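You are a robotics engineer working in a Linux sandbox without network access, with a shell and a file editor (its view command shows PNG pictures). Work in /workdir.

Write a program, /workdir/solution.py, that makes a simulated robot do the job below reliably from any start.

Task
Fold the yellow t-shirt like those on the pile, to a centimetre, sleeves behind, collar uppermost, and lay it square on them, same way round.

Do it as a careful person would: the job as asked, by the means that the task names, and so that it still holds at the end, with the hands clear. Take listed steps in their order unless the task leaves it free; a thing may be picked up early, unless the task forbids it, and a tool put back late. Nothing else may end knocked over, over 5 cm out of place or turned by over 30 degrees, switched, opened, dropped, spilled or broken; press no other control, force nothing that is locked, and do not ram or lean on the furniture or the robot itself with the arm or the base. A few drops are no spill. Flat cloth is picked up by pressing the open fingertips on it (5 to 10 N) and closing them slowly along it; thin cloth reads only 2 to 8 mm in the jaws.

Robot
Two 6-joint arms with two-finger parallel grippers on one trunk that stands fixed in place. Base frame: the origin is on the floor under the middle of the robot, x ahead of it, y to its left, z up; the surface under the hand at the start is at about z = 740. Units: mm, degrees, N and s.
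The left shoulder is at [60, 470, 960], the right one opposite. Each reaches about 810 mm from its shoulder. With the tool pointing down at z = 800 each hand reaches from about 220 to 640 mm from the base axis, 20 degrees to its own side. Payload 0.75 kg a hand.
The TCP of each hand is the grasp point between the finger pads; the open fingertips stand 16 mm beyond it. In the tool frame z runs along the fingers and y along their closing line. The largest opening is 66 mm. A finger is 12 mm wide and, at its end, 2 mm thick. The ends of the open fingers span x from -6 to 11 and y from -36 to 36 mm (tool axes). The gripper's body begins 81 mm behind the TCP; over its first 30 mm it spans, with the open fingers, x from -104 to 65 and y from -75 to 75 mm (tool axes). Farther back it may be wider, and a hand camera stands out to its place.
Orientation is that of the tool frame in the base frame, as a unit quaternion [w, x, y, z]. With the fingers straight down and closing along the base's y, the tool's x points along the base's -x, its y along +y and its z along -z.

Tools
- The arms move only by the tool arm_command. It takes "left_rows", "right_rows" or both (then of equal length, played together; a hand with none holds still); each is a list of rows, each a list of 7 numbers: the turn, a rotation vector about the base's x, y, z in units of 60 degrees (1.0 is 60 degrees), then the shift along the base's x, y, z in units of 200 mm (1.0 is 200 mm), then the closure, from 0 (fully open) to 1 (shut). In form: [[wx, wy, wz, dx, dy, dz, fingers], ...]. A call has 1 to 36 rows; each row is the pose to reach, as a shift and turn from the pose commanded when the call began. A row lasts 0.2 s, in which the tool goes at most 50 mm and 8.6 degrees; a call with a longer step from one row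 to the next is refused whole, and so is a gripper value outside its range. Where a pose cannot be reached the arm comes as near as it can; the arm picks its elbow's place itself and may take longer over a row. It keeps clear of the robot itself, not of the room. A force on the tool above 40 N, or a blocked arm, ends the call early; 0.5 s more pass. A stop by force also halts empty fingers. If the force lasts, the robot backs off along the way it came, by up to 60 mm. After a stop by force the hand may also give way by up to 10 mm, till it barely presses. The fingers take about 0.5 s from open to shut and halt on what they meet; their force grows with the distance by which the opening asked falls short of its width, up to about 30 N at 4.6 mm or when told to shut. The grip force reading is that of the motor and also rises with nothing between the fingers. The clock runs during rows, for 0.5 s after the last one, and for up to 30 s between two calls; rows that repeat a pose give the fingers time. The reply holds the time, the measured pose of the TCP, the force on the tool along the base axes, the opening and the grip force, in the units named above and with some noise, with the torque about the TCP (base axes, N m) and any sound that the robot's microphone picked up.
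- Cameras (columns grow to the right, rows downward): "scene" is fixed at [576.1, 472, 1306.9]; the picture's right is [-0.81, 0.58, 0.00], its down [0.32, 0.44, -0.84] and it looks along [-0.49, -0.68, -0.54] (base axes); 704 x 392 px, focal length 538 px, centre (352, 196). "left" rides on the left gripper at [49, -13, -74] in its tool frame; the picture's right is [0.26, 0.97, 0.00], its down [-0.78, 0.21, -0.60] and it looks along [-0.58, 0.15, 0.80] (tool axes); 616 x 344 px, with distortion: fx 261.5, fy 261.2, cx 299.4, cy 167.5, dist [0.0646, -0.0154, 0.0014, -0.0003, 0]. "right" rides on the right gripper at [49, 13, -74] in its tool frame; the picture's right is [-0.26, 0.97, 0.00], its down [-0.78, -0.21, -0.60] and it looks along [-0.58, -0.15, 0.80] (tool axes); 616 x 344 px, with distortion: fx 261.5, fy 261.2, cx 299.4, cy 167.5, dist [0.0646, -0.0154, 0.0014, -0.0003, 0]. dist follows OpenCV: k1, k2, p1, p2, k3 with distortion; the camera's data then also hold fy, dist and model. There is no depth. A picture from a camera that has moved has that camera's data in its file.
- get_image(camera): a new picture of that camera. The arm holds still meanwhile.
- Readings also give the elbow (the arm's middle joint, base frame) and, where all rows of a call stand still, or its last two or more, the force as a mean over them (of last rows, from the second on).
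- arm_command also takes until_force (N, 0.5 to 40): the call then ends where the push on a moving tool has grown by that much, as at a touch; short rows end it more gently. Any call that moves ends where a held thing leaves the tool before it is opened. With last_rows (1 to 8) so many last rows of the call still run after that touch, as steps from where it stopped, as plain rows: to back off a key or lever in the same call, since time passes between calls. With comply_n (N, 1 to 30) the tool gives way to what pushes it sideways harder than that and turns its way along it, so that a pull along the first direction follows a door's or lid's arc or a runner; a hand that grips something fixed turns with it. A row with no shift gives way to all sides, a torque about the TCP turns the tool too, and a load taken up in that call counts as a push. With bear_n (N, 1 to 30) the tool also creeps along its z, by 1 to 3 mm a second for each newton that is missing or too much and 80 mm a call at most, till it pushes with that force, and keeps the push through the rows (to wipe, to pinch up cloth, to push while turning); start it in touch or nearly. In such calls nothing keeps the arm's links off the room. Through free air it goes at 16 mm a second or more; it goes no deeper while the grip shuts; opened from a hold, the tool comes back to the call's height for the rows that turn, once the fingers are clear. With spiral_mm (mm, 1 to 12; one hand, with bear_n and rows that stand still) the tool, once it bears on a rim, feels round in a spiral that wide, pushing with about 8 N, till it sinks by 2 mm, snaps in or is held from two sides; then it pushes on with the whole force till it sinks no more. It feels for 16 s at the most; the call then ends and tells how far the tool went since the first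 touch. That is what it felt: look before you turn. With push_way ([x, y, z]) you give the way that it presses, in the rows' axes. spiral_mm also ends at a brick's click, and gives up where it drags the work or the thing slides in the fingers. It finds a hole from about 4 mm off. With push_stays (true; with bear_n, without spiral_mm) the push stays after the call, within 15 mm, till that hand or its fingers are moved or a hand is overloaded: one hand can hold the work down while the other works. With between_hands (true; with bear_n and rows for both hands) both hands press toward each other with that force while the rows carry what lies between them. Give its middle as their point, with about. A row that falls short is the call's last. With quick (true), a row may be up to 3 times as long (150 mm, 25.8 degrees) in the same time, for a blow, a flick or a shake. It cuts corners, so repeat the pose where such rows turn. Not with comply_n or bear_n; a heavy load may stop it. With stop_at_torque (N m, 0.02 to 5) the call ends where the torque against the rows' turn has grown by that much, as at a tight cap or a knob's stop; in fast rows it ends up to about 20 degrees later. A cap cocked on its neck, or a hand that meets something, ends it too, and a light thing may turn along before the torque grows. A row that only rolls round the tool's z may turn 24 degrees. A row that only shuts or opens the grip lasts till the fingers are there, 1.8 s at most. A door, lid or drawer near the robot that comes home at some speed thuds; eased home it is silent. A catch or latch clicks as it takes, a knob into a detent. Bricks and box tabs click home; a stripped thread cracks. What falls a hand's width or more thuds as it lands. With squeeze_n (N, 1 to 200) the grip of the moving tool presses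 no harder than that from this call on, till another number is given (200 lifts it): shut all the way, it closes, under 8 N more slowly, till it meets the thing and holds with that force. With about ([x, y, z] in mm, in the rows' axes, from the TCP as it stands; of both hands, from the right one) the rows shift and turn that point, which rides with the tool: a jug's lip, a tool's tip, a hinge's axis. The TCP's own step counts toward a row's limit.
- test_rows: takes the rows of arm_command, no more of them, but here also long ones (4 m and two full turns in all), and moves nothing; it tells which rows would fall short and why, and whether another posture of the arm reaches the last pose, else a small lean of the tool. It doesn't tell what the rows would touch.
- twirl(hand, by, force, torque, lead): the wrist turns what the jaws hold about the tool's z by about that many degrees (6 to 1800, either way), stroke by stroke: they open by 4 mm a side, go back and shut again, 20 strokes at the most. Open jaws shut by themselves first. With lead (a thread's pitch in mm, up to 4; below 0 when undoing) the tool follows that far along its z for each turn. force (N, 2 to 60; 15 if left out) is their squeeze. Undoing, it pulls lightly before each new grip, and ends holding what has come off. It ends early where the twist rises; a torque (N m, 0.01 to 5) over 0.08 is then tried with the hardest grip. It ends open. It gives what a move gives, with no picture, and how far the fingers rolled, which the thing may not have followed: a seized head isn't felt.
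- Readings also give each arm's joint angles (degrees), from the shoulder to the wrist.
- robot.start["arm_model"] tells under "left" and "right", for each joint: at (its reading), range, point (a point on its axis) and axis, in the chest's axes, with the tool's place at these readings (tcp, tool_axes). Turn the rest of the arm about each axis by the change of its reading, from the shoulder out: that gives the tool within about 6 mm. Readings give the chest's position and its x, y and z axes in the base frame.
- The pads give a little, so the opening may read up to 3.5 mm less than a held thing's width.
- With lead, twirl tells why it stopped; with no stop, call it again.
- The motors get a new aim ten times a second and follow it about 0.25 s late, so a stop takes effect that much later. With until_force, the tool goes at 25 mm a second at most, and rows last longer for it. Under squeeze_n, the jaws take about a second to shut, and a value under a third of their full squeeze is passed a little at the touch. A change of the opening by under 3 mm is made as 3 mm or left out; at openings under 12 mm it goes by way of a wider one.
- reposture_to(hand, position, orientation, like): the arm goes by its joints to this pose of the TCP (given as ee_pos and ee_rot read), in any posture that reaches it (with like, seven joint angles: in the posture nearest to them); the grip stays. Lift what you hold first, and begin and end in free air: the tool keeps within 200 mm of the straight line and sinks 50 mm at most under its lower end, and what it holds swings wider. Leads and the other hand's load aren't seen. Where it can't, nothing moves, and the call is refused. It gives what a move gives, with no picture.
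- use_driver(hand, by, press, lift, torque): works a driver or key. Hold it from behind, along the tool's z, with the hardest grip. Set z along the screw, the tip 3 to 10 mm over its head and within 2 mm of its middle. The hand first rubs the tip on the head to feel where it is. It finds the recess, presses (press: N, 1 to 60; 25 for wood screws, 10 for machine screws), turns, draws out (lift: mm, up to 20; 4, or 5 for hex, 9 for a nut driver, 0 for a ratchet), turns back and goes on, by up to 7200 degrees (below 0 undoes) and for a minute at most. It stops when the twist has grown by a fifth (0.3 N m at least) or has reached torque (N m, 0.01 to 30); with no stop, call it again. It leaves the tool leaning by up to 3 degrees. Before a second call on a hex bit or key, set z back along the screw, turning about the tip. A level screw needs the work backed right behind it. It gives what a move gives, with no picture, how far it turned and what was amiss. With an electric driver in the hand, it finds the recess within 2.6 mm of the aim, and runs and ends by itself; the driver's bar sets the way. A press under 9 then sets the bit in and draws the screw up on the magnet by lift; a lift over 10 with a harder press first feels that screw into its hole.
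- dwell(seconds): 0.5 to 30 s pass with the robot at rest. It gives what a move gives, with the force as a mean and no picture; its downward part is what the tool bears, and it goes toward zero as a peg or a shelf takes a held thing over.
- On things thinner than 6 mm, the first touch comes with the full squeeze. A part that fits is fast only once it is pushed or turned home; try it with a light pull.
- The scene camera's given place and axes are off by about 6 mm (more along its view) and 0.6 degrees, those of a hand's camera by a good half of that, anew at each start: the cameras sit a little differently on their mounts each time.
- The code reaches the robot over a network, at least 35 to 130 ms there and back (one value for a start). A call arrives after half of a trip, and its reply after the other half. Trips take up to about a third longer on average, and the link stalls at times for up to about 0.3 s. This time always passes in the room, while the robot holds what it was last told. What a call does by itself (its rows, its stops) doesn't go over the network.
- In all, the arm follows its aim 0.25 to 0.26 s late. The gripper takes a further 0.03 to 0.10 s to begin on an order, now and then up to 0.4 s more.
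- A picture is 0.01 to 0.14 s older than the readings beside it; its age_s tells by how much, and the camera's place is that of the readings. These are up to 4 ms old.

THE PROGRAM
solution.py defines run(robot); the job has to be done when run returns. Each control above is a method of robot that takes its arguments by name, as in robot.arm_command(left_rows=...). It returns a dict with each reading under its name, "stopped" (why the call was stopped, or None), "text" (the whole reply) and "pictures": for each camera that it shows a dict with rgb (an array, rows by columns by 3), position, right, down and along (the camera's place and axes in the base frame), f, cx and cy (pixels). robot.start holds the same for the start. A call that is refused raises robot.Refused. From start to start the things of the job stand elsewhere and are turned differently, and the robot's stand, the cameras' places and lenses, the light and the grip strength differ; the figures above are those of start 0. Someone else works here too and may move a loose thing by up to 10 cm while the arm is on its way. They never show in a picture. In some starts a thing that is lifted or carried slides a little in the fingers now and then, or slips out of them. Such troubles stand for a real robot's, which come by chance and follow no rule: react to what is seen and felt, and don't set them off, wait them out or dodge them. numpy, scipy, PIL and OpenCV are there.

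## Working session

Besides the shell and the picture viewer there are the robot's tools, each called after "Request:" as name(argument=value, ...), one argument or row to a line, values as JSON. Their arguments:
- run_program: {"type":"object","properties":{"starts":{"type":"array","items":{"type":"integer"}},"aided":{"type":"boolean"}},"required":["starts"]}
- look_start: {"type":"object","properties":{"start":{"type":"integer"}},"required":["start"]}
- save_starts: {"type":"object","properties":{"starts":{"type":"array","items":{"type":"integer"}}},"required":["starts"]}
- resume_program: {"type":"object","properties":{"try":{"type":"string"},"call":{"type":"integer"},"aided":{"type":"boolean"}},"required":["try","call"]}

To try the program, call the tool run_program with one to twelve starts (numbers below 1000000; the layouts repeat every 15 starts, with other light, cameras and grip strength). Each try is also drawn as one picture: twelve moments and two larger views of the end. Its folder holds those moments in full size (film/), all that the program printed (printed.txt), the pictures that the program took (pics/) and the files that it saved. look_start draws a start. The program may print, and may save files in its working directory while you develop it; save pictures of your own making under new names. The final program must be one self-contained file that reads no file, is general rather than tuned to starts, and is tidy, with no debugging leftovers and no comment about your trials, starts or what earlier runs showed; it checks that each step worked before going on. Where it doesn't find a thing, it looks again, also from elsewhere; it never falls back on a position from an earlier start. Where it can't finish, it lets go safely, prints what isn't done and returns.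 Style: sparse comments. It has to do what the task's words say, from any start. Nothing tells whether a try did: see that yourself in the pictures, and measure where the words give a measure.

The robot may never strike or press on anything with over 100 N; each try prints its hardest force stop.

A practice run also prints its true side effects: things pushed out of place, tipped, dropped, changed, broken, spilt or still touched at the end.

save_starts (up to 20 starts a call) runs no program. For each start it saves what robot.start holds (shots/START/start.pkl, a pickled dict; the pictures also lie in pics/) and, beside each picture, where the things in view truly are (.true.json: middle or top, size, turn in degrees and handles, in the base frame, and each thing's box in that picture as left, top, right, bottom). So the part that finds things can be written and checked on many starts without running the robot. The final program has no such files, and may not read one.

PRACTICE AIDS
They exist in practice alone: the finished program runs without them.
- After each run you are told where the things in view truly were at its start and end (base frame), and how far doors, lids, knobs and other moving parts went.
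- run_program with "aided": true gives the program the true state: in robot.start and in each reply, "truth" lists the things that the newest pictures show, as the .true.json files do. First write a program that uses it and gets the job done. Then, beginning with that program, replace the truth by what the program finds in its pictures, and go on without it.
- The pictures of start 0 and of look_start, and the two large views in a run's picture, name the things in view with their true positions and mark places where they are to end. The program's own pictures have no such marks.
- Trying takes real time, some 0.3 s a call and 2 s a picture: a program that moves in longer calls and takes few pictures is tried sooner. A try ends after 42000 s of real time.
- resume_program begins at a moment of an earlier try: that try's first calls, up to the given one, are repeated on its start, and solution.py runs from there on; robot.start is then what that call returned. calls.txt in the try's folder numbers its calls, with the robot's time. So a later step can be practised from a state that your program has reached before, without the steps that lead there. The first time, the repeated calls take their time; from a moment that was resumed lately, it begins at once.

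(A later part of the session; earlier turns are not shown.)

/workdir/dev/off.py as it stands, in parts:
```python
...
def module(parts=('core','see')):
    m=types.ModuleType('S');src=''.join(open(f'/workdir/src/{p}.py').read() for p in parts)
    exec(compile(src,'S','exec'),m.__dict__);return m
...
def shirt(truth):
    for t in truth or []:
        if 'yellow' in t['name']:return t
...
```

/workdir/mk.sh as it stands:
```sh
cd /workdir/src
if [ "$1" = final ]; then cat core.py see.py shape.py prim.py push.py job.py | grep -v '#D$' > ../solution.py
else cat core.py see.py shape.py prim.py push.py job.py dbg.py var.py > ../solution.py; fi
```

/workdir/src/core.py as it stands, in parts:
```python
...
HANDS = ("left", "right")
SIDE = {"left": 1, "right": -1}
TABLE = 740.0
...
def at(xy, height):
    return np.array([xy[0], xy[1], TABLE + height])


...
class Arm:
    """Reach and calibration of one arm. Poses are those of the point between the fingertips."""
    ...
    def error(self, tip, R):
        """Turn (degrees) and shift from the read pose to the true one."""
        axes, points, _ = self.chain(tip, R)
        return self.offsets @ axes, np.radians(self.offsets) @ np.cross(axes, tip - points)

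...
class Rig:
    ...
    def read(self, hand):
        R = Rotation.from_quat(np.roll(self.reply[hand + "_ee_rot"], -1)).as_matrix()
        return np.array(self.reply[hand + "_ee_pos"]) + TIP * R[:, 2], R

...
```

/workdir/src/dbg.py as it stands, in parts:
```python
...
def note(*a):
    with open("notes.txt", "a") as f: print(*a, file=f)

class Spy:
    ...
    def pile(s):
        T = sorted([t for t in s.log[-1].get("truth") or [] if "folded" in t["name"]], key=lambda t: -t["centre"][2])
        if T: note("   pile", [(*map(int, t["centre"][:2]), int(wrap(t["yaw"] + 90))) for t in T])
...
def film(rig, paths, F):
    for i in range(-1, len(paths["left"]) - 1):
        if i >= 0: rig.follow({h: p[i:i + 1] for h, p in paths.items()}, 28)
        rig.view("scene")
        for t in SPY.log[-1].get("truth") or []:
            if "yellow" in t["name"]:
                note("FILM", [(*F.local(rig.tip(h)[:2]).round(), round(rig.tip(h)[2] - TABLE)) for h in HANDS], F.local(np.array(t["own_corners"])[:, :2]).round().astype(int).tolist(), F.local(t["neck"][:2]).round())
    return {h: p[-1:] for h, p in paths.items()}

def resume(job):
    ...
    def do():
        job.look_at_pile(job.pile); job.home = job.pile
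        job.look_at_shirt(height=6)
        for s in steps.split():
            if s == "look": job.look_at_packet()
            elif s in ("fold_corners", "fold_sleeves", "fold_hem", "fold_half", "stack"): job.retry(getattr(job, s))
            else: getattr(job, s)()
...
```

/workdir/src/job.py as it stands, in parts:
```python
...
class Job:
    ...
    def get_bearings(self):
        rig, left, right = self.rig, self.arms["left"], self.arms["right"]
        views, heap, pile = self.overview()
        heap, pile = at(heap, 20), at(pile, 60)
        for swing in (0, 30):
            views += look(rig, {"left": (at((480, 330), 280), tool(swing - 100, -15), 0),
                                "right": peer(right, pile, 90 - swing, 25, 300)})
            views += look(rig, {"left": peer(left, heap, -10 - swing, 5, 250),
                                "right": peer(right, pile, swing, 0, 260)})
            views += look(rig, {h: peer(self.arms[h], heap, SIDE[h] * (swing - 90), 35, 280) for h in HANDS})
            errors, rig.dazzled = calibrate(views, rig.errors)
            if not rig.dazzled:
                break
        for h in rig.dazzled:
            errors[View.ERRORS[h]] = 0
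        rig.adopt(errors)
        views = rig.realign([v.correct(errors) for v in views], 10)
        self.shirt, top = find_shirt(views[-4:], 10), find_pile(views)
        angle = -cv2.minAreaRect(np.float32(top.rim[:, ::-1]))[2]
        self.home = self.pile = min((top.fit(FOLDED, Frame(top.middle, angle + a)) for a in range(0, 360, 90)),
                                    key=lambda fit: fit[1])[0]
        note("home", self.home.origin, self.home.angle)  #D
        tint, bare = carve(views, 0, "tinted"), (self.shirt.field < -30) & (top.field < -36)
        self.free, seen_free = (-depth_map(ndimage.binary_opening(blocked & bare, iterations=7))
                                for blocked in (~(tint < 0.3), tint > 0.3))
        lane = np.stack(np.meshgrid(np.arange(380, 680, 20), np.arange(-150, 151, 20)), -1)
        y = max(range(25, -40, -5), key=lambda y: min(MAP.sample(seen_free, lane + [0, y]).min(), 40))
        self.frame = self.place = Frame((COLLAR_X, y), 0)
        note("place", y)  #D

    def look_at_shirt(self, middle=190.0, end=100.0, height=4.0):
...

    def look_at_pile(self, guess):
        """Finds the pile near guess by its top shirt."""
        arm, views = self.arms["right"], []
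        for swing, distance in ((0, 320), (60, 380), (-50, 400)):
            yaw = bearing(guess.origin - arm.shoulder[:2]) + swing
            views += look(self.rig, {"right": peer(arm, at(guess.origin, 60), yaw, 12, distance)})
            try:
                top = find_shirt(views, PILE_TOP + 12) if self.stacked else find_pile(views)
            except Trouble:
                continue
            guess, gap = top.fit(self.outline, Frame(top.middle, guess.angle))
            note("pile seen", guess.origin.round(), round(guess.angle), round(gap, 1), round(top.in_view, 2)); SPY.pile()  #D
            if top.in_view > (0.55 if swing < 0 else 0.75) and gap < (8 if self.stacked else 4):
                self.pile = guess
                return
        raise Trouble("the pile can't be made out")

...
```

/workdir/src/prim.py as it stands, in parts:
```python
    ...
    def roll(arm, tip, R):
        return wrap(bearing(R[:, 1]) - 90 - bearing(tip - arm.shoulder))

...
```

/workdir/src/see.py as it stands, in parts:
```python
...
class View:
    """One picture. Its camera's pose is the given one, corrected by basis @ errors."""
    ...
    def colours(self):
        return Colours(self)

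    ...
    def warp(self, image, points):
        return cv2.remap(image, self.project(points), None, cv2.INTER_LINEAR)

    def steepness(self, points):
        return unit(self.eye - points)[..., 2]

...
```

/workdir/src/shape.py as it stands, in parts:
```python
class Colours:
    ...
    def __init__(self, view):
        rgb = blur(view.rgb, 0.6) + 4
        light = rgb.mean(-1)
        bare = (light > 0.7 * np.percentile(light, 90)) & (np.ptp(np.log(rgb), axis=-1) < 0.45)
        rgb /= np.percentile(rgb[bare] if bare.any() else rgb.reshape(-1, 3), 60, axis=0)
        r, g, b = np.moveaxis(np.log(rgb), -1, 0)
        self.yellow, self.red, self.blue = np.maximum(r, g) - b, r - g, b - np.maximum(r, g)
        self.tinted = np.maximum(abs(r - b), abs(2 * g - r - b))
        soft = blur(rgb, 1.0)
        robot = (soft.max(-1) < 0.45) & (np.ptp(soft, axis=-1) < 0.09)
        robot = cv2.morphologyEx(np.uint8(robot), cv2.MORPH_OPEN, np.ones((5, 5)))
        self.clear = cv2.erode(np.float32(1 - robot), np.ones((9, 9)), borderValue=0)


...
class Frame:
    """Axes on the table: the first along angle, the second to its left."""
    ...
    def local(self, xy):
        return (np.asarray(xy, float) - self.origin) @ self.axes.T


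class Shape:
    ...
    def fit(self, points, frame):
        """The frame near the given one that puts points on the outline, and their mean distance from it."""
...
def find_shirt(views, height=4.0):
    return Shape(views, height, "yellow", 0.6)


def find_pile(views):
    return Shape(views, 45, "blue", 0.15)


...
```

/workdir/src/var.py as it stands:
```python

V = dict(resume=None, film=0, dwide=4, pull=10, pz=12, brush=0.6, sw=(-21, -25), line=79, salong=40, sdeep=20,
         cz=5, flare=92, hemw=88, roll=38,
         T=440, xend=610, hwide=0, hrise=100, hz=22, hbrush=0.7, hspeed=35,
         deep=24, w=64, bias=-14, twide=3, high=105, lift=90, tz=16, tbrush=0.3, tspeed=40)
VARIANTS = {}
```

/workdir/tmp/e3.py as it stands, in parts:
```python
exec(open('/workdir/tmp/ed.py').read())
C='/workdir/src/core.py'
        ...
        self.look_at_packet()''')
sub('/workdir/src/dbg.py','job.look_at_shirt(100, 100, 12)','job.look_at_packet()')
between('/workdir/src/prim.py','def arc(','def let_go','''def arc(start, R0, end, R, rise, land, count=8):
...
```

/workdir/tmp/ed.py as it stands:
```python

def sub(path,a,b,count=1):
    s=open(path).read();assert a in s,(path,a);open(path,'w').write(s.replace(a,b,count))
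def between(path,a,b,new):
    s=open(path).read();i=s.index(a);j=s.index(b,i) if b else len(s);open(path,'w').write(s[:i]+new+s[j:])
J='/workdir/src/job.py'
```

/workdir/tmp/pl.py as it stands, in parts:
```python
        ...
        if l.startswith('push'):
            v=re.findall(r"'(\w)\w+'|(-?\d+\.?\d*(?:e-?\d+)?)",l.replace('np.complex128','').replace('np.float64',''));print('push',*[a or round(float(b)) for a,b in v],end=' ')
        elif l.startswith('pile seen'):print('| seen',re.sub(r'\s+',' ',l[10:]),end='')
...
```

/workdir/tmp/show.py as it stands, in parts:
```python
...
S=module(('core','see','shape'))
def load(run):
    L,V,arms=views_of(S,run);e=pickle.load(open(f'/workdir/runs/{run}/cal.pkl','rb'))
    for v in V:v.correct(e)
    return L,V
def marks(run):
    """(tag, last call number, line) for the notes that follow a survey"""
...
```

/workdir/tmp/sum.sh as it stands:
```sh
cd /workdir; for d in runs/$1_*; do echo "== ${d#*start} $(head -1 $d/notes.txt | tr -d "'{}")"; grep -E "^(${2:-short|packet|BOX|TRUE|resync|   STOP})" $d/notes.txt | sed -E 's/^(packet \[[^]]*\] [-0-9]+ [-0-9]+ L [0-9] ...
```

View /workdir/tmp/a.png

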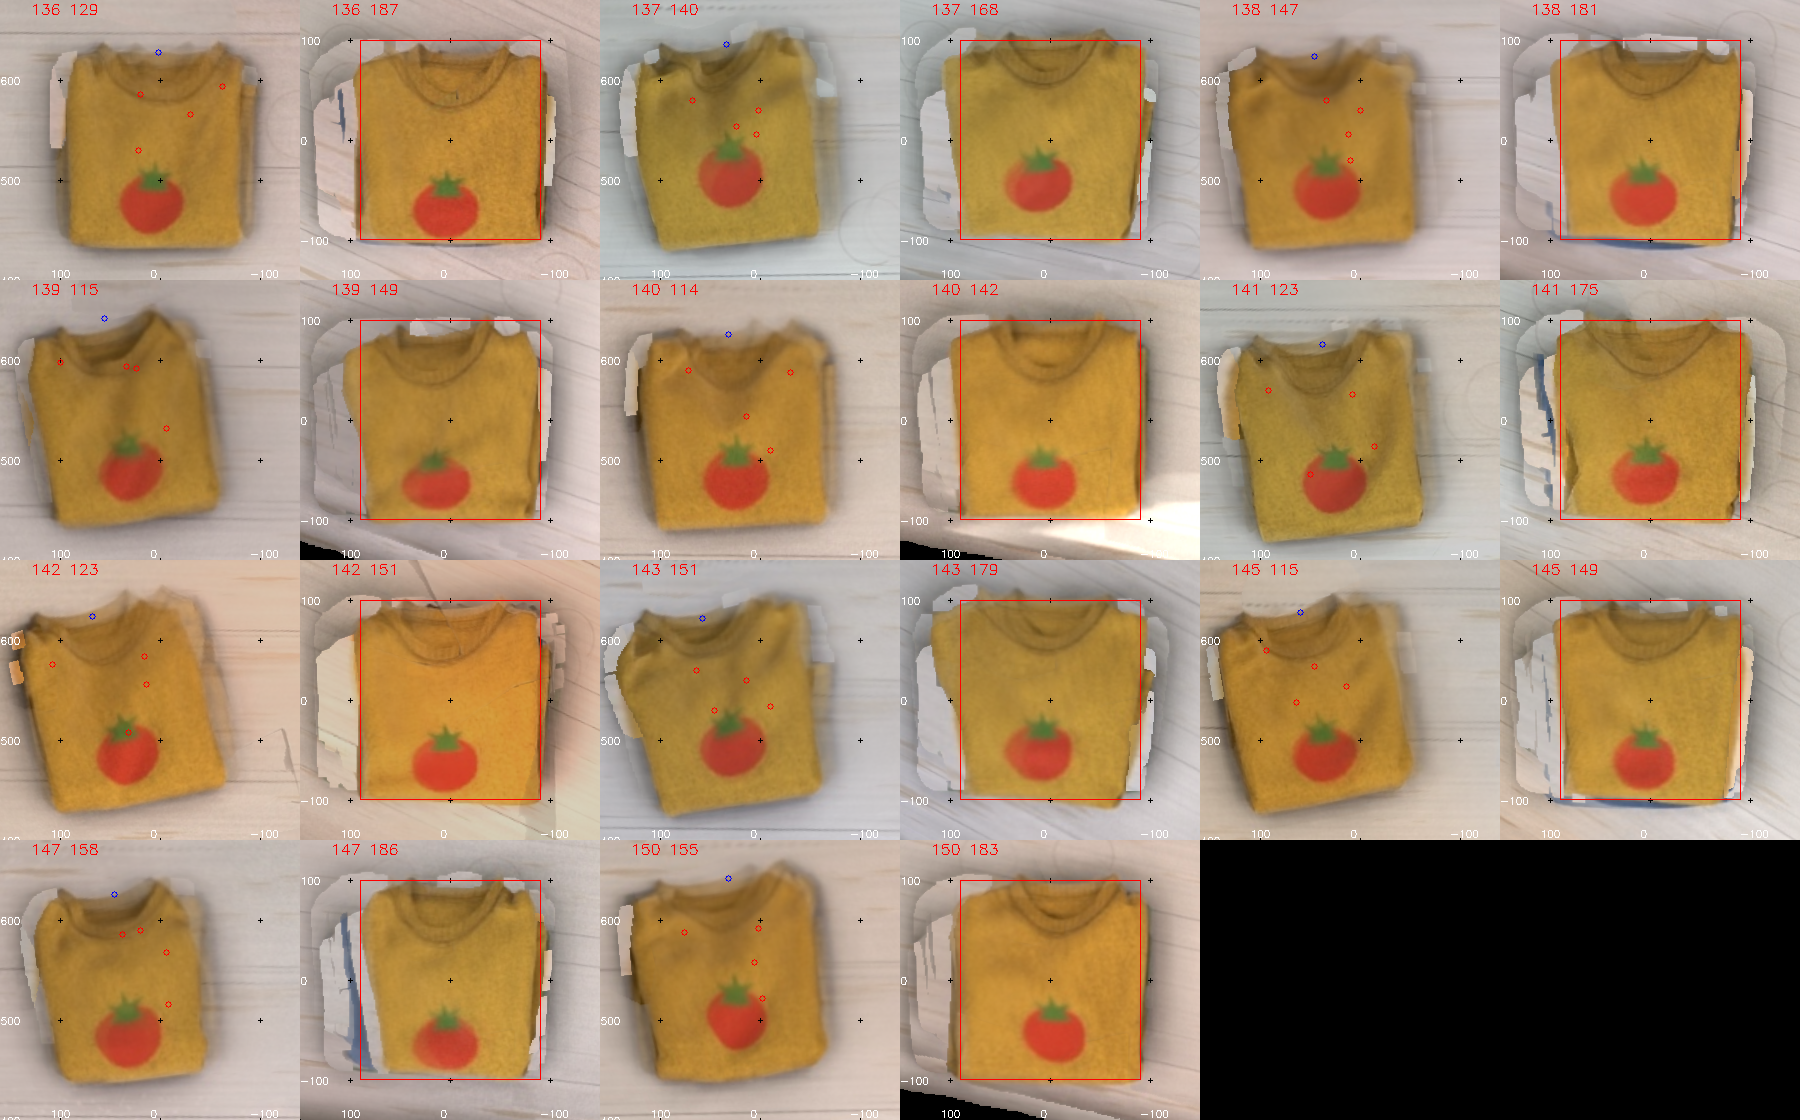

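```bash
cd /workdir; grep -E '^(cal|home|place|push|pile|   pile|SHIFTED|flat|sleeve)' runs/031_start130/notes.txt | cut -c1-130; for s in 136 137 138 139 140 141 142 143 145 147 150; do echo $s $(grep -E '^(flat|sleeve|widths|flares)' runs/031_start$s/notes.txt | sed -E 's/\.[0-9]*//g; s/  +/ /g; s/^widths \[ ?([0-9]+ [0-9]+ [0-9]+)[^]]*\] \[ ?([0-9]+ [0-9]+ [0-9]+).*/(\1|\2)/; s/sleeve/s/; s/flares/f/' | tr '\n' ' '); done;  WIDE=1 python tmp/show.py 7 1.5 flat-1,widths 031_start147 031_start130 031_start142
```

```text
cal [10, 426]
cal [40, 1523]
home [ 530.32623877 -434.53916956] 112.61933395789089
place 25
SHIFTED -93
SHIFTED -93
flat [221. -25.] 8.6 9.0
flat [247.   7.] 3.0 8.0
sleeve [134. 187.  28.] -21
sleeve [107. 166.  44.] -23
pile seen [ 506. -376.] 102 7.1 0.84
   pile [(504, -377, 2), (505, -371, 3), (500, -378, 0)]
pile seen [ 505. -381.] 96 7.3 1.0
   pile [(504, -377, 2), (505, -371, 3), (500, -378, 0)]
pile seen [ 506. -380.] 95 7.3 1.0
   pile [(504, -377, 2), (505, -371, 3)]
SHIFTED -22
136 flat [247 9] -0 2 s [126 177 19] -21 (82 78 76|133 229 141) s [118 188 22] -24 (80 80 76|85 85 79) f 129 85 (83 84 80|80 81 77) f 77 83
137 flat [249 5] 4 4 s [127 178 13] -21 (87 81 79|127 213 135) s [117 177 18] -26 (83 79 77|77 77 77) f 76 132 (82 77 76|77 78 80) f 79 75
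138 flat [243 -4] 5 2 flat [252 4] 2 2 s [124 185 19] -21 (85 82 79|139 217 139) s [122 181 15] -26 (79 78 77|81 79 78) f 126 123 (79 79 78|82 80 77) f 73 124 (77 78 78|84 81 78) f 76 68
139 flat [237 6] 3 2 s [118 178 19] -21 (73 76 76|113 219 137) s [121 178 25] -23 (71 76 76|78 76 73) f 75 130 (72 75 75|82 80 76) f 77 68
140 flat [252 10] 3 4 s [134 174 21] -21 (88 77 72|123 221 174) s [119 182 21] -23 (86 79 74|79 78 77) f 79 82
141 flat [268 4] 3 2 s [123 181 13] -21 (78 77 76|133 220 138) s [118 185 19] -23 (76 75 76|83 84 79) f 77 135 (79 77 77|82 84 81) f 79 69
142 flat [266 8] 2 2 s [119 181 16] -21 (81 78 76|139 225 139) s [116 182 31] -24 (77 76 76|82 83 82) f 86 94 (71 76 78|88 87 81) f 83 65
143 flat [249 17] 1 5 s [119 178 15] -21 (69 76 74|121 214 185) s [130 181 18] -23 (67 73 74|90 86 81) f 109 133 (82 83 79|77 75 75) f 104 71 (83 82 79|77 76 77) f 74 73
145 flat [240 4] 3 3 s [120 178 14] -21 (82 82 80|125 219 137) s [122 178 26] -26 (78 80 80|79 75 69) f 74 127 (78 78 76|80 80 77) f 83 72
147 flat [257 -3] 4 2 flat [259 1] 4 3 s [124 178 17] -21 (69 71 69|117 219 185) s [132 179 23] -19 (73 77 73|75 71 67) f 115 128 (71 75 70|76 74 71) f 117 62 (71 74 71|76 73 72) f 64 65
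150 flat [224 -46] 19 7 flat [253 13] 2 7 s [131 179 21] -21 (76 71 77|115 198 177) s [133 175 27] -22 (78 77 81|77 76 73) f 93 137 (77 78 82|78 77 75) f 94 77 (81 77 74|75 79 81) f 78 77
```

View /workdir/tmp/a.png

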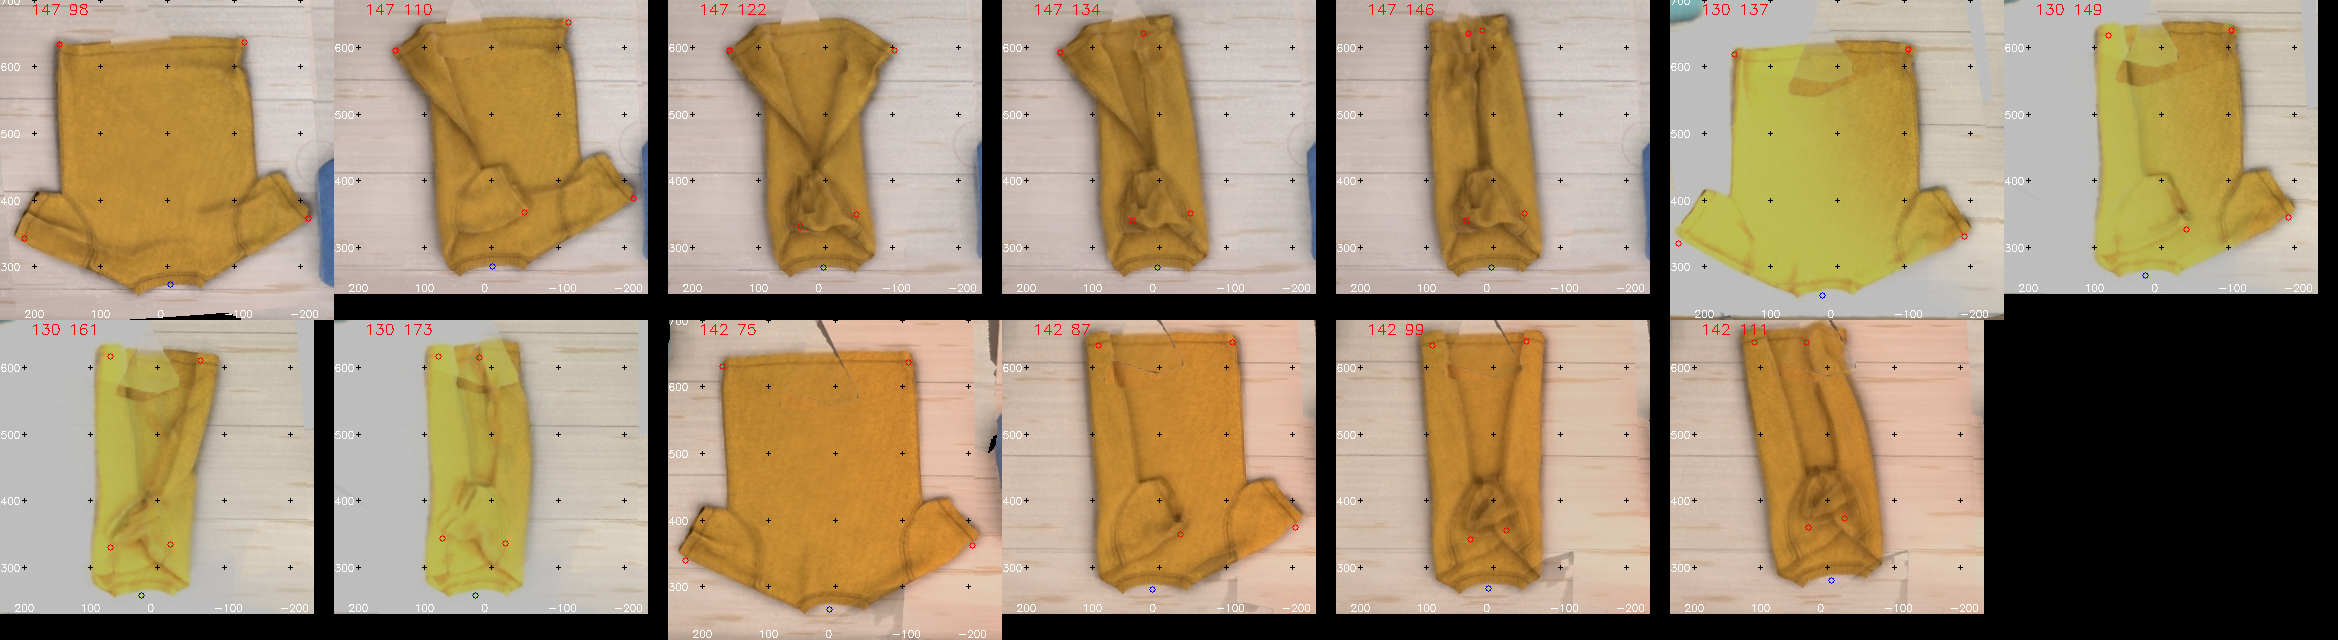

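```bash
cd /workdir; python - <<'E'
import sys;sys.path.insert(0,'/workdir/tmp');sys.path.insert(0,'/workdir/dev')
from show import *
L,V=load('031_start140')
for t in V[-1].truth:
    if 'shirt' in t['name']:print(t)
L,V=load('031_start130');F=S.Frame((504,-377),2)
P=np.array([S.at(F((a,b)),61) for a in range(-60,61,20) for b in range(-60,61,20)])[None]
T=np.array([S.at((a,b),40) for a in range(590,650,20) for b in range(220,300,20)])[None]
for v in V[:20]:
    for Q in (P,T):
        ok=v.warp(v.colours.clear,Q)>0.99
        if ok.sum()>5 and v.camera=='left':print(v.n,Q is P,round(float(v.steepness(Q).mean()),2),np.percentile(v.warp(v.colours.blue,Q)[ok],[5,50,95]).round(2),np.median(v.warp(v.rgb,Q)[ok],0))
E
```

```text
{'name': 'small yellow t-shirt', 'centre': [330.0, -329.0, 814.0], 'corners': [[441.0, -398.0, 826.0], [401.0, -221.0, 815.0], [225.0, -263.0, 812.0], [263.0, -429.0, 803.0]], 'top_z': 835.0, 'own_corners': [[397.0, -281.0, 808.0], [412.0, -379.0, 806.0], [327.0, -370.0, 806.0], [364.0, -342.0, 818.0]], 'lies_open': 0.31, 'neck': [432.0, -309.0, 803.0]}
{'name': 'folded small t-shirt', 'centre': [338.0, -325.0, 791.0], 'size': [180.0, 199.0, 20.0], 'yaw': -79.0, 'tilt': 0, 'foot_top_z': [781.0, 801.0]}
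{'name': 'folded small t-shirt', 'centre': [338.0, -317.0, 770.0], 'size': [180.0, 199.0, 20.0], 'yaw': -78.0, 'tilt': 0, 'foot_top_z': [758.0, 783.0]}
{'name': 'folded small t-shirt', 'centre': [335.0, -316.0, 750.0], 'size': [180.0, 199.0, 20.0], 'yaw': -78.0, 'tilt': 0, 'foot_top_z': [737.0, 762.0]}
0 False 0.57 [-0.05  0.    0.01] [254. 250. 240.]
2 False 0.75 [-0.04  0.    0.  ] [253.  254.  254.5]
6 False 0.9 [-0.  0.  0.] [254. 254. 254.]
9 True 0.54 [0.07 0.12 0.16] [180.5 225.  253.5]
12 True 0.46 [0.   0.09 0.19] [183. 232. 254.]
15 False 0.89 [-0.  0.  0.] [254. 254. 254.]
18 True 0.52 [-0.    0.04  0.09] [193. 244. 255.]
21 True 0.47 [0.07 0.16 0.22] [174. 216. 254.]
24 True 0.51 [0.02 0.1  0.17] [181. 230. 254.]
```

```bash
cd /workdir; cat > tmp/sl.py <<'E'
import sys,re,pickle;sys.path.insert(0,'/workdir/dev')
from off import *
S=module(('core','see','shape'))
for run in sys.argv[1:]:
    L=pickle.load(open(f'runs/{run}/log.pkl','rb'));e=pickle.load(open(f'runs/{run}/cal.pkl','rb'));N=open(f'runs/{run}/notes.txt').read().split('\n')
    line=run[9:];k=0
    for i,l in enumerate(N):
        nums=lambda l:[float(x) for x in re.findall(r'-?\d+\.?\d*',l)]
        if l.startswith('flat'):v=nums(l);F=S.Frame(v[:2],v[2])
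        if l.startswith('sleeve') and k<2:
            h=S.HANDS[k];s=S.SIDE[h];k+=1;v=nums(l);arm=S.Arm(h,L[0]);arm.offsets=e[S.View.ERRORS[h]][:6]
            ns=[int(re.match(r'\[(\d+)',x).group(1)) for x in N[i:i+12] if re.match(r'\[\d+\] t=',x)][:6]
            def tip(n):
                d=L[n];R=S.Rotation.from_quat(np.roll(d[h+'_ee_rot'],-1)).as_matrix();t=np.array(d[h+'_ee_pos'])+16*R[:,2];t=t+arm.error(t,R)[1]
                return np.append(F.local(t[:2])*[1,s],t[2]-740)
            w=nums(next(x for x in N[i:] if x.startswith('widths')))[6*(k-1):][1:3]
            T=[t for n in range(ns[-1],ns[-1]+7) for t in L[n].get('truth') or [] if 'yellow' in t['name']][-1]
            cuff=min(F.local(np.array(T['own_corners'])[2:,:2])[:,1]*s) if k==1 else 0
            line+=' | %s w%d press%+d,%d F%d pinched%+d arc%+d z%d F%s rel%+d z%d o%.1f => %d c%d'%(h[0],v[1],tip(ns[2])[1]-v[1]-19,tip(ns[2])[2],L[ns[2]][h+'_contact_force'][2],tip(ns[3])[1]-v[1],tip(ns[4])[1]-v[3],tip(ns[4])[2],round(L[ns[4]][h+'_contact_force'][1]*s),tip(ns[5])[1]-v[3],tip(ns[5])[2],L[ns[4]][h+'_opening'],np.mean(w),cuff)
    print(line)
E
python tmp/sl.py $(cd runs; ls -d 031_start1[3-5]* | grep -v 130)
```

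```text
136 | l w177 press-1,0 F8 pinched+4 arc+10 z39 F11 rel-29 z88 o2.6 => 77 c-222 | r w188 press-1,2 F9 pinched+6 arc+10 z48 F9 rel-27 z92 o2.1 => 82 c0
137 | l w178 press+0,0 F11 pinched+5 arc+11 z38 F9 rel-30 z90 o3.5 => 80 c-217 | r w177 press+0,-3 F2 pinched+6 arc+11 z47 F11 rel-27 z90 o2.2 => 77 c0
138 | l w185 press-1,0 F7 pinched+5 arc+10 z39 F10 rel-26 z90 o2.8 => 80 c-212 | r w181 press-1,3 F13 pinched+5 arc+10 z42 F13 rel-25 z87 o2.4 => 78 c0
139 | l w178 press-1,0 F10 pinched+5 arc+9 z40 F10 rel-29 z89 o2.4 => 76 c-216 | r w178 press-1,0 F10 pinched+5 arc+11 z42 F12 rel-30 z92 o2.4 => 74 c0
140 | l w174 press+0,-1 F7 pinched+6 arc+9 z40 F10 rel-27 z87 o2.7 => 74 c-213 | r w182 press-3,2 F12 pinched+3 arc+10 z45 F12 rel-28 z91 o2.7 => 78 c0
141 | l w181 press-1,0 F6 pinched+4 arc+11 z38 F9 rel-28 z85 o3.0 => 76 c-222 | r w185 press-1,0 F8 pinched+4 arc+11 z44 F13 rel-32 z93 o2.2 => 82 c0
142 | l w181 press+0,0 F7 pinched+5 arc+12 z42 F10 rel-30 z89 o3.4 => 77 c-215 | r w182 press-3,3 F15 pinched+4 arc+10 z43 F12 rel-27 z89 o1.8 => 82 c0
143 | l w178 press-1,0 F5 pinched+6 arc+11 z41 F10 rel-25 z89 o2.4 => 75 c-218 | r w181 press+0,-1 F7 pinched+3 arc+12 z43 F11 rel-27 z92 o2.0 => 83 c0
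145 | l w178 press-1,1 F11 pinched+6 arc+11 z42 F11 rel-28 z88 o3.5 => 81 c-218 | r w178 press-1,2 F12 pinched+6 arc+10 z42 F11 rel-27 z91 o2.2 => 72 c0
147 | l w178 press-2,0 F9 pinched+5 arc+11 z41 F9 rel-29 z89 o3.1 => 70 c-221 | r w179 press-2,3 F15 pinched+4 arc+11 z44 F11 rel-29 z89 o1.8 => 69 c0
150 | l w179 press-4,2 F14 pinched+4 arc+10 z41 F9 rel-27 z84 o2.7 => 74 c-214 | r w175 press-4,3 F14 pinched+3 arc+12 z44 F12 rel-30 z93 o2.7 => 74 c0
```

```bash
cd /workdir; cat > tmp/slab.py <<'E'
import sys,re,pickle;sys.path.insert(0,'/workdir/dev')
from off import *
S=module(('core','see','shape'))
for run in sys.argv[1:]:
    N=open(f'runs/{run}/notes.txt').read().split('\n');line=run[9:];P=None
    try:i=next(i for i,l in enumerate(N) if l.startswith('high'))
    except StopIteration:continue
    piles=[(j,eval(l[8:])) for j,l in enumerate(N) if l.startswith('   pile')]
    b=[p for j,p in piles if j<i][-1];a=[p for j,p in piles if j>i][0];F=S.Frame(b[0][:2],b[0][2])
    seen=[l for l in N[:i] if l.startswith('pile seen')][-1];v=[float(x) for x in re.findall(r'-?\d+\.?\d*',seen)]
    f=lambda p:str([(*F.local(q[:2]).round().astype(int).tolist(),q[2]-b[0][2]) for q in p]).replace(' ','')
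    print(line,b[0],'seen',F.local(v[:2]).round(),v[2]-b[0][2],f(b[1:]),'->',f(a),N[i][:24])
E
python tmp/slab.py $(cd runs; ls -d 031_* 030_*)
```

```text
125 (350, -218, 12) seen [-2. -3.] 0.0 [(2,8,2),(-4,2,-1)] -> [(0,0,0),(2,8,2),(-4,2,-1)] high 105 [-122. -227.]
126 (472, -214, 26) seen [ 8. -2.] 0.0 [(1,0,0),(-1,2,-2)] -> [(0,0,0),(1,0,0),(-1,2,-2)] high 105 [  22. -184.]
127 (418, -216, 32) seen [ 3. -8.] 0.0 [(0,-5,-1),(-2,-6,0)] -> [(0,0,0),(0,-5,-1),(-2,-6,0)] high 105 [ -28. -204.]
128 (419, -209, 23) seen [ 3. -4.] -1.0 [(2,5,1),(-3,3,-2)] -> [(0,0,0),(2,5,1),(-3,3,-2)] high 105 [ -25. -202.]
129 (350, -225, 8) seen [-3.  0.] 0.0 [(2,3,-1),(2,2,-2)] -> [(-4,1,1),(2,3,-1),(2,2,-2)] high 105 [ -78. -230.]
131 (424, -225, 27) seen [-4.  0.] -1.0 [(3,-1,0),(0,-1,-2)] -> [(0,0,0),(3,-1,0),(0,-1,-2)] high 105 [ -40. -201.]
133 (335, -196, -6) seen [-5. -8.] -1.0 [(6,0,0),(13,-2,0)] -> [(-7,2,2),(0,2,2),(7,2,2)] high 105 [ -60. -228.]
134 (329, -270, 17) seen [ 7. -0.] 0.0 [(1,9,1),(-4,2,-1)] -> [(0,0,0),(1,9,1),(-4,2,-1)] high 105 [-109. -263.]
136 (493, -202, 25) seen [ 1. -4.] 0.0 [(0,-1,1),(-6,-2,0)] -> [(-13,1,1),(0,-1,1),(-6,-2,0)] high 112 100 [  74. -158
137 (384, -219, 12) seen [3. 3.] 1.0 [(4,2,0),(-1,0,-2)] -> [(0,0,0),(4,2,0),(-1,0,-2)] high 105 120 [ -64. -212
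138 (384, -232, 18) seen [ 1. -1.] 0.0 [(4,5,0),(-1,3,-3)] -> [(-16,1,0),(4,5,0),(-1,3,-3)] high 105 120 [ -54. -228
139 (349, -265, 19) seen [-12.  -0.] -1.0 [(2,9,2),(-3,3,-1)] -> [(0,0,0),(2,9,2),(-3,3,-1)] high 105 120 [-127. -255
140 (351, -218, 12) seen [-3. -3.] -1.0 [(1,9,1),(-3,3,-2)] -> [(0,0,0),(1,9,1),(-3,3,-2)] high 105 120 [ -78. -219
141 (436, -200, 20) seen [ 7. -2.] -1.0 [(5,0,0),(6,-1,0)] -> [(0,0,0),(5,0,0),(6,-1,0)] high 105 120 [   8. -191
142 (416, -224, 25) seen [ 2. -9.] 0.0 [(3,0,-1),(1,0,-1)] -> [(0,0,0),(3,0,-1),(1,0,-1)] high 105 120 [ -47. -214
143 (402, -223, 28) seen [ 2. -5.] 0.0 [(0,-1,1),(-4,-1,-2)] -> [(0,0,0),(0,-1,1),(-4,-1,-2)] high 105 120 [ -65. -197
145 (426, -224, 32) seen [ 1. -3.] 0.0 [(-3,2,1),(-6,-2,-2)] -> [(-16,2,0),(-3,2,1),(-6,-2,-2)] high 105 120 [ -49. -201
147 (362, -224, 7) seen [-3. -1.] 0.0 [(3,5,1),(-3,2,-1)] -> [(0,0,0),(3,5,1),(-3,2,-1)] high 105 120 [ -88. -237
150 (329, -251, 13) seen [ 5. -0.] 0.0 [(1,8,1),(-4,2,-1)] -> [(0,0,0),(1,8,1),(-4,2,-1)] high 105 120 [-122. -241
```

```bash
cd /workdir; cat > tmp/pe.py <<'E'
import sys,re,pickle;sys.path.insert(0,'/workdir/tmp');sys.path.insert(0,'/workdir/dev')
from show import *
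for run in sys.argv[1:]:
    N=open(f'runs/{run}/notes.txt').read().split('\n');line=run[9:]
    try:i=next(i for i,l in enumerate(N) if l.startswith('high'))
    except StopIteration:continue
    for j,l in enumerate(N[:i]):
        if l.startswith('pile seen') and N[j+1].startswith('   pile'):
            v=[float(x) for x in re.findall(r'-?\d+\.?\d*',l)];t=eval(N[j+1][8:])[0]
            line+=' (%d,%d):%+d,%+d'%(t[0]//10,t[1]//10,v[0]-t[0]-.5,v[1]-t[1]+.5)+('' if v[4]==1 else '[%.2f]'%v[4])
    L,V=load(run);e=[]
    for t,n,l in marks(run):
        if t=='hem':
            v=[float(x) for x in re.findall(r'-?\d+\.?\d*',l)];T=shirt([x for x in V if x.n<=n+2][-1].truth)
            if T:e.append(np.array(v[:2])-np.array(T['own_corners'])[:2,:2].mean(0))
    print(line,' hem',np.median(e,0).round())
E
python tmp/pe.py $(cd runs; ls -d 031_* 030_*)
```

```text
125 (32,-33):-3,-2 (35,-22):-1,-2 (35,-22):-1,-2  hem [ 4. -3.]
126 (50,-25):+7,+1 (54,-35):+6,+1 (54,-35):+6,+1 (52,-31):+7,+0 (47,-22):+7,+1 (47,-22):+7,+2  hem [13.  0.]
127 (44,-28):+5,-4 (45,-33):+4,-3 (45,-33):+4,-3 (41,-22):+6,-4 (41,-22):+6,-4  hem [16. -4.]
128 (43,-24):+1,-1 (46,-33):+1,-2[0.87] (46,-33):+0,-2 (45,-30):+2,-3 (41,-21):+3,-2 (41,-21):+3,-2  hem [10. -7.]
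129 (34,-17):-3,+2 (31,-21):-3,+1 (32,-20):-3,+0 (32,-19):-3,+1 (31,-24):-2,+0 (31,-34):-1,-1 (31,-34):-1,-1 (35,-23):-3,+0[0.87] (35,-23):-3,+0  hem [-1.  3.]
131 (47,-29):-3,+0 (50,-36):-4,+0 (50,-36):-4,+0 (44,-27):-4,-1 (42,-23):-4,-1 (42,-23):-4,-1  hem [-1.  2.]
133 (45,-33):-8,-7 (49,-34):-8,-8 (49,-34):-8,-8 (38,-30):-8,-7 (37,-18):-5,-6 (37,-20):-6,-7 (33,-20):-6,-7 (33,-20):-6,-6  hem [  6. -11.]
134 (35,-42):+7,+2 (33,-29):+7,+1 (32,-27):+8,+2 (32,-27):+6,+2  hem [12.  6.]
136 (54,-16):+1,-2 (56,-23):+0,-2 (58,-32):+0,-2 (58,-32):+1,-2 (58,-34):+0,-2 (54,-27):+1,-3 (50,-23):+1,-4 (51,-23):+2,-4 (49,-21):+1,-3 (49,-21):+2,-2 (49,-21):+1,-2  hem [ 5. -4.]
137 (42,-17):+0,+4 (43,-25):+1,+4 (42,-34):+2,+4 (42,-34):+2,+3 (38,-22):+1,+3 (38,-22):+1,+4  hem [2. 8.]
138 (42,-32):-1,+0[0.93] (41,-35):+0,+1[0.91] (41,-35):+0,+1[0.98] (39,-27):+0,+0 (38,-24):+0,+0 (38,-24):+0,+0  hem [11. -2.]
139 (38,-42):-14,-3 (35,-30):-13,-4 (34,-27):-12,-4 (34,-27):-11,-3  hem [-4. -4.]
140 (32,-33):-3,-1 (35,-22):-2,-2[0.88] (35,-22):-2,-2  hem [ 4. -7.]
141 (50,-25):+5,+0 (52,-34):+4,+0 (52,-34):+4,+0 (50,-31):+6,+0 (46,-21):+5,+0 (48,-29):+6,+0 (44,-22):+5,+0 (43,-20):+5,+0 (43,-20):+6,+0  hem [10. -1.]
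142 (44,-28):+5,-6 (45,-34):+3,-6 (45,-34):+3,-6 (41,-23):+5,-7 (41,-23):+5,-6  hem [14. -4.]
143 (43,-24):+2,-2 (42,-33):+1,-3[0.93] (42,-33):+0,-3 (40,-23):+3,-3 (40,-23):+3,-3  hem [10. -5.]
145 (50,-38):+1,-1 (45,-29):+3,-2 (42,-23):+2,-1 (42,-23):+2,-1  hem [10. -3.]
147 (36,-25):-3,+0[0.91] (37,-33):-3,+0[0.90] (37,-33):-4,+0[0.94] (36,-23):-3,+0[0.92] (36,-23):-3,+0[0.92]  hem [ 2. -1.]
150 (33,-37):+5,+1 (32,-26):+3,+0 (32,-26):+4,+1  hem [8. 7.]
```

```bash
cd /workdir; grep -B12 -A8 '^high' runs/031_start145/notes.txt | cut -c1-125; cat > tmp/e1.py <<'E'
exec(open('/workdir/tmp/ed.py').read())
D='/workdir/src/dbg.py';S='/workdir/src/see.py'
sub(D,'''F.local(t["neck"][:2]).round())
    return''','''F.local(t["neck"][:2]).round(), int(t["neck"][2] - TABLE))
        SPY.pile()
    return''')
sub(D,'''        job.look_at_shirt(height=6)
''','''        if not steps.startswith("look"): job.look_at_shirt(height=6)
''')
sub(S,'''        rgb /= np.percentile(rgb[bare] if bare.any() else rgb.reshape(-1, 3), 60, axis=0)
''','''        white = np.percentile(rgb[bare] if bare.any() else rgb.reshape(-1, 3), 60, axis=0)
        clipped = (rgb[..., 2] > 250) & (white.min() > 250)
        rgb /= white
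''')
sub(S,'''        self.yellow, self.red, self.blue = np.maximum(r, g) - b, r - g, b - np.maximum(r, g)
''','''        self.yellow, self.red = np.maximum(r, g) - b, r - g
        self.blue = b - np.where(clipped, r, np.maximum(r, g))
''')
between(J,"        self.shirt, top = find_shirt(views[-4:]",'        note("home"','''        self.shirt, top = find_shirt(views[-4:], 10), find_pile(views)
        self.home = self.pile = self.fit_pile(top, -cv2.minAreaRect(np.float32(top.rim[:, ::-1]))[2], 0)[0]
''')
sub(J,'''    def look_at_pile(self, guess):''','''    def fit_pile(self, top, angle, trust=3.0):
        """The pile's frame, headed toward the collars, and how far its outline is from the expected one."""
        fits = [top.fit(self.outline, Frame(top.middle, angle + quarter)) for quarter in range(0, 360, 90)]
        return fits[0] if self.stacked or fits[0][1] < trust else min(fits, key=lambda fit: fit[1])

    def look_at_pile(self, guess):''')
sub(J,"guess, gap = top.fit(self.outline, Frame(top.middle, guess.angle))","guess, gap = self.fit_pile(top, guess.angle)")
E
python tmp/e1.py; cat > tmp/hm.py <<'E'
import sys;sys.path.insert(0,'/workdir/tmp');sys.path.insert(0,'/workdir/dev')
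from show import *
for run in sys.argv[1:]:
    L,V=load(run);n=[int(m.group(1)) for m in re.finditer(r'\[(\d+)\] t=',open(f'/workdir/runs/{run}/notes.txt').read().split('\nhome')[0])][-1]
    top=S.find_pile([v for v in V if 0<v.n<=n+2]);a=-cv2.minAreaRect(np.float32(top.rim[:, ::-1]))[2]
    print(run,[(f.origin.round().tolist(),round(f.angle),round(g,1)) for f,g in (top.fit(S.FOLDED,S.Frame(top.middle,a+q)) for q in range(0,360,90))])
E
python tmp/hm.py 031_start130 031_start139 031_start136 | sed 's/np.float64//g'
```

```text
[129] t=248.3 r=5 rows=4 | r [ 479 -331  864] F[ 0  3 -3] o0.0
[130] t=251.2 r=7 rows=11 | l [ 323  373 1043] F[ 2 -1  0] o65.8 | r [ 354 -275 1105] F[9 5 4] o66.0
pile seen [ 429. -226.] 31 1.4 1.0
   pile [(426, -224, 32), (423, -224, 33), (422, -229, 30)]
SHIFTED -2
[132] t=252.7 r=3 rows=2 | l [ 323  373 1043] F[ 3 -1  0] o65.8 | r [ 353 -276 1105] F[ 2  2 -1] o66.0
pile seen [ 429. -226.] 32 1.4 1.0
   pile [(426, -224, 32), (423, -224, 33), (422, -229, 30)]
[134] t=255.9 r=7 rows=10 | l [ 487  254 1069] F[-12   5  -7] o65.8 | r [ 556 -258 1003] F[-13  -5  -4] o66.0
[137] t=259.3 r=7 rows=12 | l [ 339   16 1043] F[ 4 -5  5] o65.8 | r [ 486 -294 1066] F[14  5  5] o66.0
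   truth {'corners': [[635, -18, 743], [603, 134, 753], [423, 103, 760], [462, -51, 766]], 'top_z': 780, 'own_corners': [[589
packet [534.  44.] 12 8 L 188 W 165 [91.5 93.5 91. ] [99.5 86.5 92. ] [82.  85.  83.  82.  79.5] [81.  82.5 85.  83.5 83. ]
high 105 120 [ -49. -201.]
[140] t=263.2 r=8 rows=11 | l [436  93 885] F[ 0 -2  3] o42.4 | r [453 -44 869] F[-9 -8  0] o41.6
[141] t=264.5 r=3 rows=3 | l [438  93 801] F[ 2 -1  3] o42.4 | r [455 -41 789] F[1 1 2] o41.6
[142] t=265.9 r=29 rows=4 | l [443  93 754] F[-7  4 15] o42.2 | r [458 -38 747] F[-7 -7 12] o41.2
[143] t=268.0 r=68 rows=7 | l [457 100 763] F[ 6 -5 -5] o5.3 | r [470 -34 751] F[ 4  5 -2] o7.4
[144] t=272.9 r=190 rows=21 | l [ 337 -197  824] F[-2  8  3] o5.1 | r [ 389 -321  828] F[3 3 1] o4.0
[145] t=275.1 r=73 rows=7 | l [ 313 -217  876] F[ 1 -2 -4] o26.8 | r [ 367 -340  902] F[ 0  1 -4] o26.1
[146] t=277.6 r=6 rows=9 | l [ 241  -78 1020] F[ 0 -1 -5] o66.0 | r [ 566 -294 1098] F[-12  -4  -6] o66.0
[149] t=279.4 r=4 rows=5 | l [ 386   13 1028] F[-2  2 -5] o66.0 | r [ 427 -380 1099] F[7 3 5] o66.0
031_start130 [([542.0, -442.0], -64, (51.7)), ([543.0, -435.0], 27, (51.8)), ([537.0, -431.0], 118, (51.4)), ([538.0, -438.0], -152, (51.6))]
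031_start139 [([365.0, -421.0], -85, (7.3)), ([365.0, -420.0], 5, (1.0)), ([365.0, -419.0], 97, (7.3)), ([363.0, -421.0], -175, (3.2))]
031_start136 [([545.0, -164.0], -77, (7.0)), ([546.0, -162.0], 13, (1.1)), ([544.0, -160.0], 101, (7.0)), ([544.0, -163.0], -169, (2.8))]Traceback (most recent call last):
  File "/workdir/tmp/e1.py", line 10, in <module>
    sub(S,'''        rgb /= np.percentile(rgb[bare] if bare.any() else rgb.reshape(-1, 3), 60, axis=0)
    ~~~^^^^^^^^^^^^^^^^^^^^^^^^^^^^^^^^^^^^^^^^^^^^^^^^^^^^^^^^^^^^^^^^^^^^^^^^^^^^^^^^^^^^^^^^^^^^^^^
    ''','''        white = np.percentile(rgb[bare] if bare.any() else rgb.reshape(-1, 3), 60, axis=0)
    ^^^^^^^^^^^^^^^^^^^^^^^^^^^^^^^^^^^^^^^^^^^^^^^^^^^^^^^^^^^^^^^^^^^^^^^^^^^^^^^^^^^^^^^^^^^^^^^^^
            clipped = (rgb[..., 2] > 250) & (white.min() > 250)
            ^^^^^^^^^^^^^^^^^^^^^^^^^^^^^^^^^^^^^^^^^^^^^^^^^^^
            rgb /= white
            ^^^^^^^^^^^^
    ''')
    ^^^^
  File "<string>", line 3, in sub
AssertionError: ('/workdir/src/see.py', '        rgb /= np.percentile(rgb[bare] if bare.any() else rgb.reshape(-1, 3), 60, axis=0)\n')
```

```bash
cd /workdir; grep -n -A16 '^class Colours' src/see.py; diff -r old/src031 src; ls -la --time-style=full-iso src
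```

```text
diff -r old/src031/dbg.py src/dbg.py
65c65,66
<                 note("FILM", [(*F.local(rig.tip(h)[:2]).round(), round(rig.tip(h)[2] - TABLE)) for h in HANDS], F.local(np.array(t["own_corners"])[:, :2]).round().astype(int).tolist(), F.local(t["neck"][:2]).round())
---
>                 note("FILM", [(*F.local(rig.tip(h)[:2]).round(), round(rig.tip(h)[2] - TABLE)) for h in HANDS], F.local(np.array(t["own_corners"])[:, :2]).round().astype(int).tolist(), F.local(t["neck"][:2]).round(), int(t["neck"][2] - TABLE))
>         SPY.pile()
75c76
<         job.look_at_shirt(height=6)
---
>         if not steps.startswith("look"): job.look_at_shirt(height=6)
total 96
drwxr-xr-x  2 agent agent  4096 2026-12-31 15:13:38.919071263 +0000 .
drwxr-xr-x 10 agent agent  4096 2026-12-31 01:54:37.530784555 +0000 ..
-rw-r--r--  1 agent agent 10456 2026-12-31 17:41:05.040118768 +0000 core.py
-rw-r--r--  1 agent agent  4546 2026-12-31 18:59:09.113528863 +0000 dbg.py
-rw-r--r--  1 agent agent 24811 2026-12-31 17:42:36.595776772 +0000 job.py
-rw-r--r--  1 agent agent  5368 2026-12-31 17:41:05.040944964 +0000 prim.py
-rw-r--r--  1 agent agent  5229 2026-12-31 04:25:10.000203863 +0000 push.py
-rw-r--r--  1 agent agent  7605 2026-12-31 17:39:02.874596379 +0000 see.py
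-rw-r--r--  1 agent agent  8441 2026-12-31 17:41:05.046737854 +0000 shape.py
-rw-r--r--  1 agent agent   337 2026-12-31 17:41:19.778897585 +0000 var.py
```

```bash
cd /workdir; python - <<'E'
s=open('tmp/e1.py').read()
i=s.index("sub(D,");j=s.index("sub(S,")
s=(s[:i]+s[j:]).replace("src/see.py","src/shape.py");exec(s)
E
python tmp/hm.py 031_start130 031_start139 | sed 's/np.float64//g'; cat >> src/var.py <<'E'
VARIANTS[145] = dict(resume=("031_start145", "look stack check_stack"), frame=((255, 5), 8), pile=((429, -226), 32), film=2)
E
sh mk.sh
```

```text
031_start130 [([515.0, -386.0], -82, (8.7)), ([513.0, -385.0], 4, (8.0)), ([515.0, -383.0], 94, (8.6)), ([510.0, -384.0], -179, (8.2))]
031_start139 [([365.0, -421.0], -85, (7.3)), ([365.0, -420.0], 5, (1.0)), ([365.0, -419.0], 97, (7.3)), ([363.0, -421.0], -175, (3.2))]
```

Request:
resume_program(
  try="031_start145",
  call=131,
  aided=true,
)

```text
start 145: the program ran to its end; ended at 296 s after 39 calls; force stops 0; side effects: tee pile was pushed out of place; picture: runs/032_start145/film.png
truly, at the start (base frame, mm): small yellow t-shirt middle [425.0, -96.0, 763.0], its own corners (two of the hem, then the upper outer ends) [[334.0, -102.0, 742.0], [394.0, -171.0, 755.0], [466.0, -192.0, 751.0], [406.0, 9.0, 741.0]], the middle of its top edge [525.0, -146.0, 754.0], 24% lying open; folded small t-shirt middle [504.0, -377.0, 791.0], turned -88.0 degrees; folded small t-shirt middle [505.0, -371.0, 770.0], turned -87.0 degrees; folded small t-shirt middle [500.0, -379.0, 750.0], turned -90.0 degrees
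truly, at the end (base frame, mm): small yellow t-shirt middle [421.0, -229.0, 814.0], its own corners (two of the hem, then the upper outer ends) [[472.0, -152.0, 817.0], [476.0, -210.0, 809.0], [435.0, -201.0, 805.0], [469.0, -238.0, 814.0]], the middle of its top edge [505.0, -176.0, 803.0], 28% lying open; folded small t-shirt middle [426.0, -224.0, 791.0], turned -58.0 degrees; folded small t-shirt middle [423.0, -224.0, 770.0], turned -57.0 degrees; folded small t-shirt middle [422.0, -229.0, 750.0], turned -60.0 degrees
stacked 198 by 183 mm, 5 mm off the pile's middle
```

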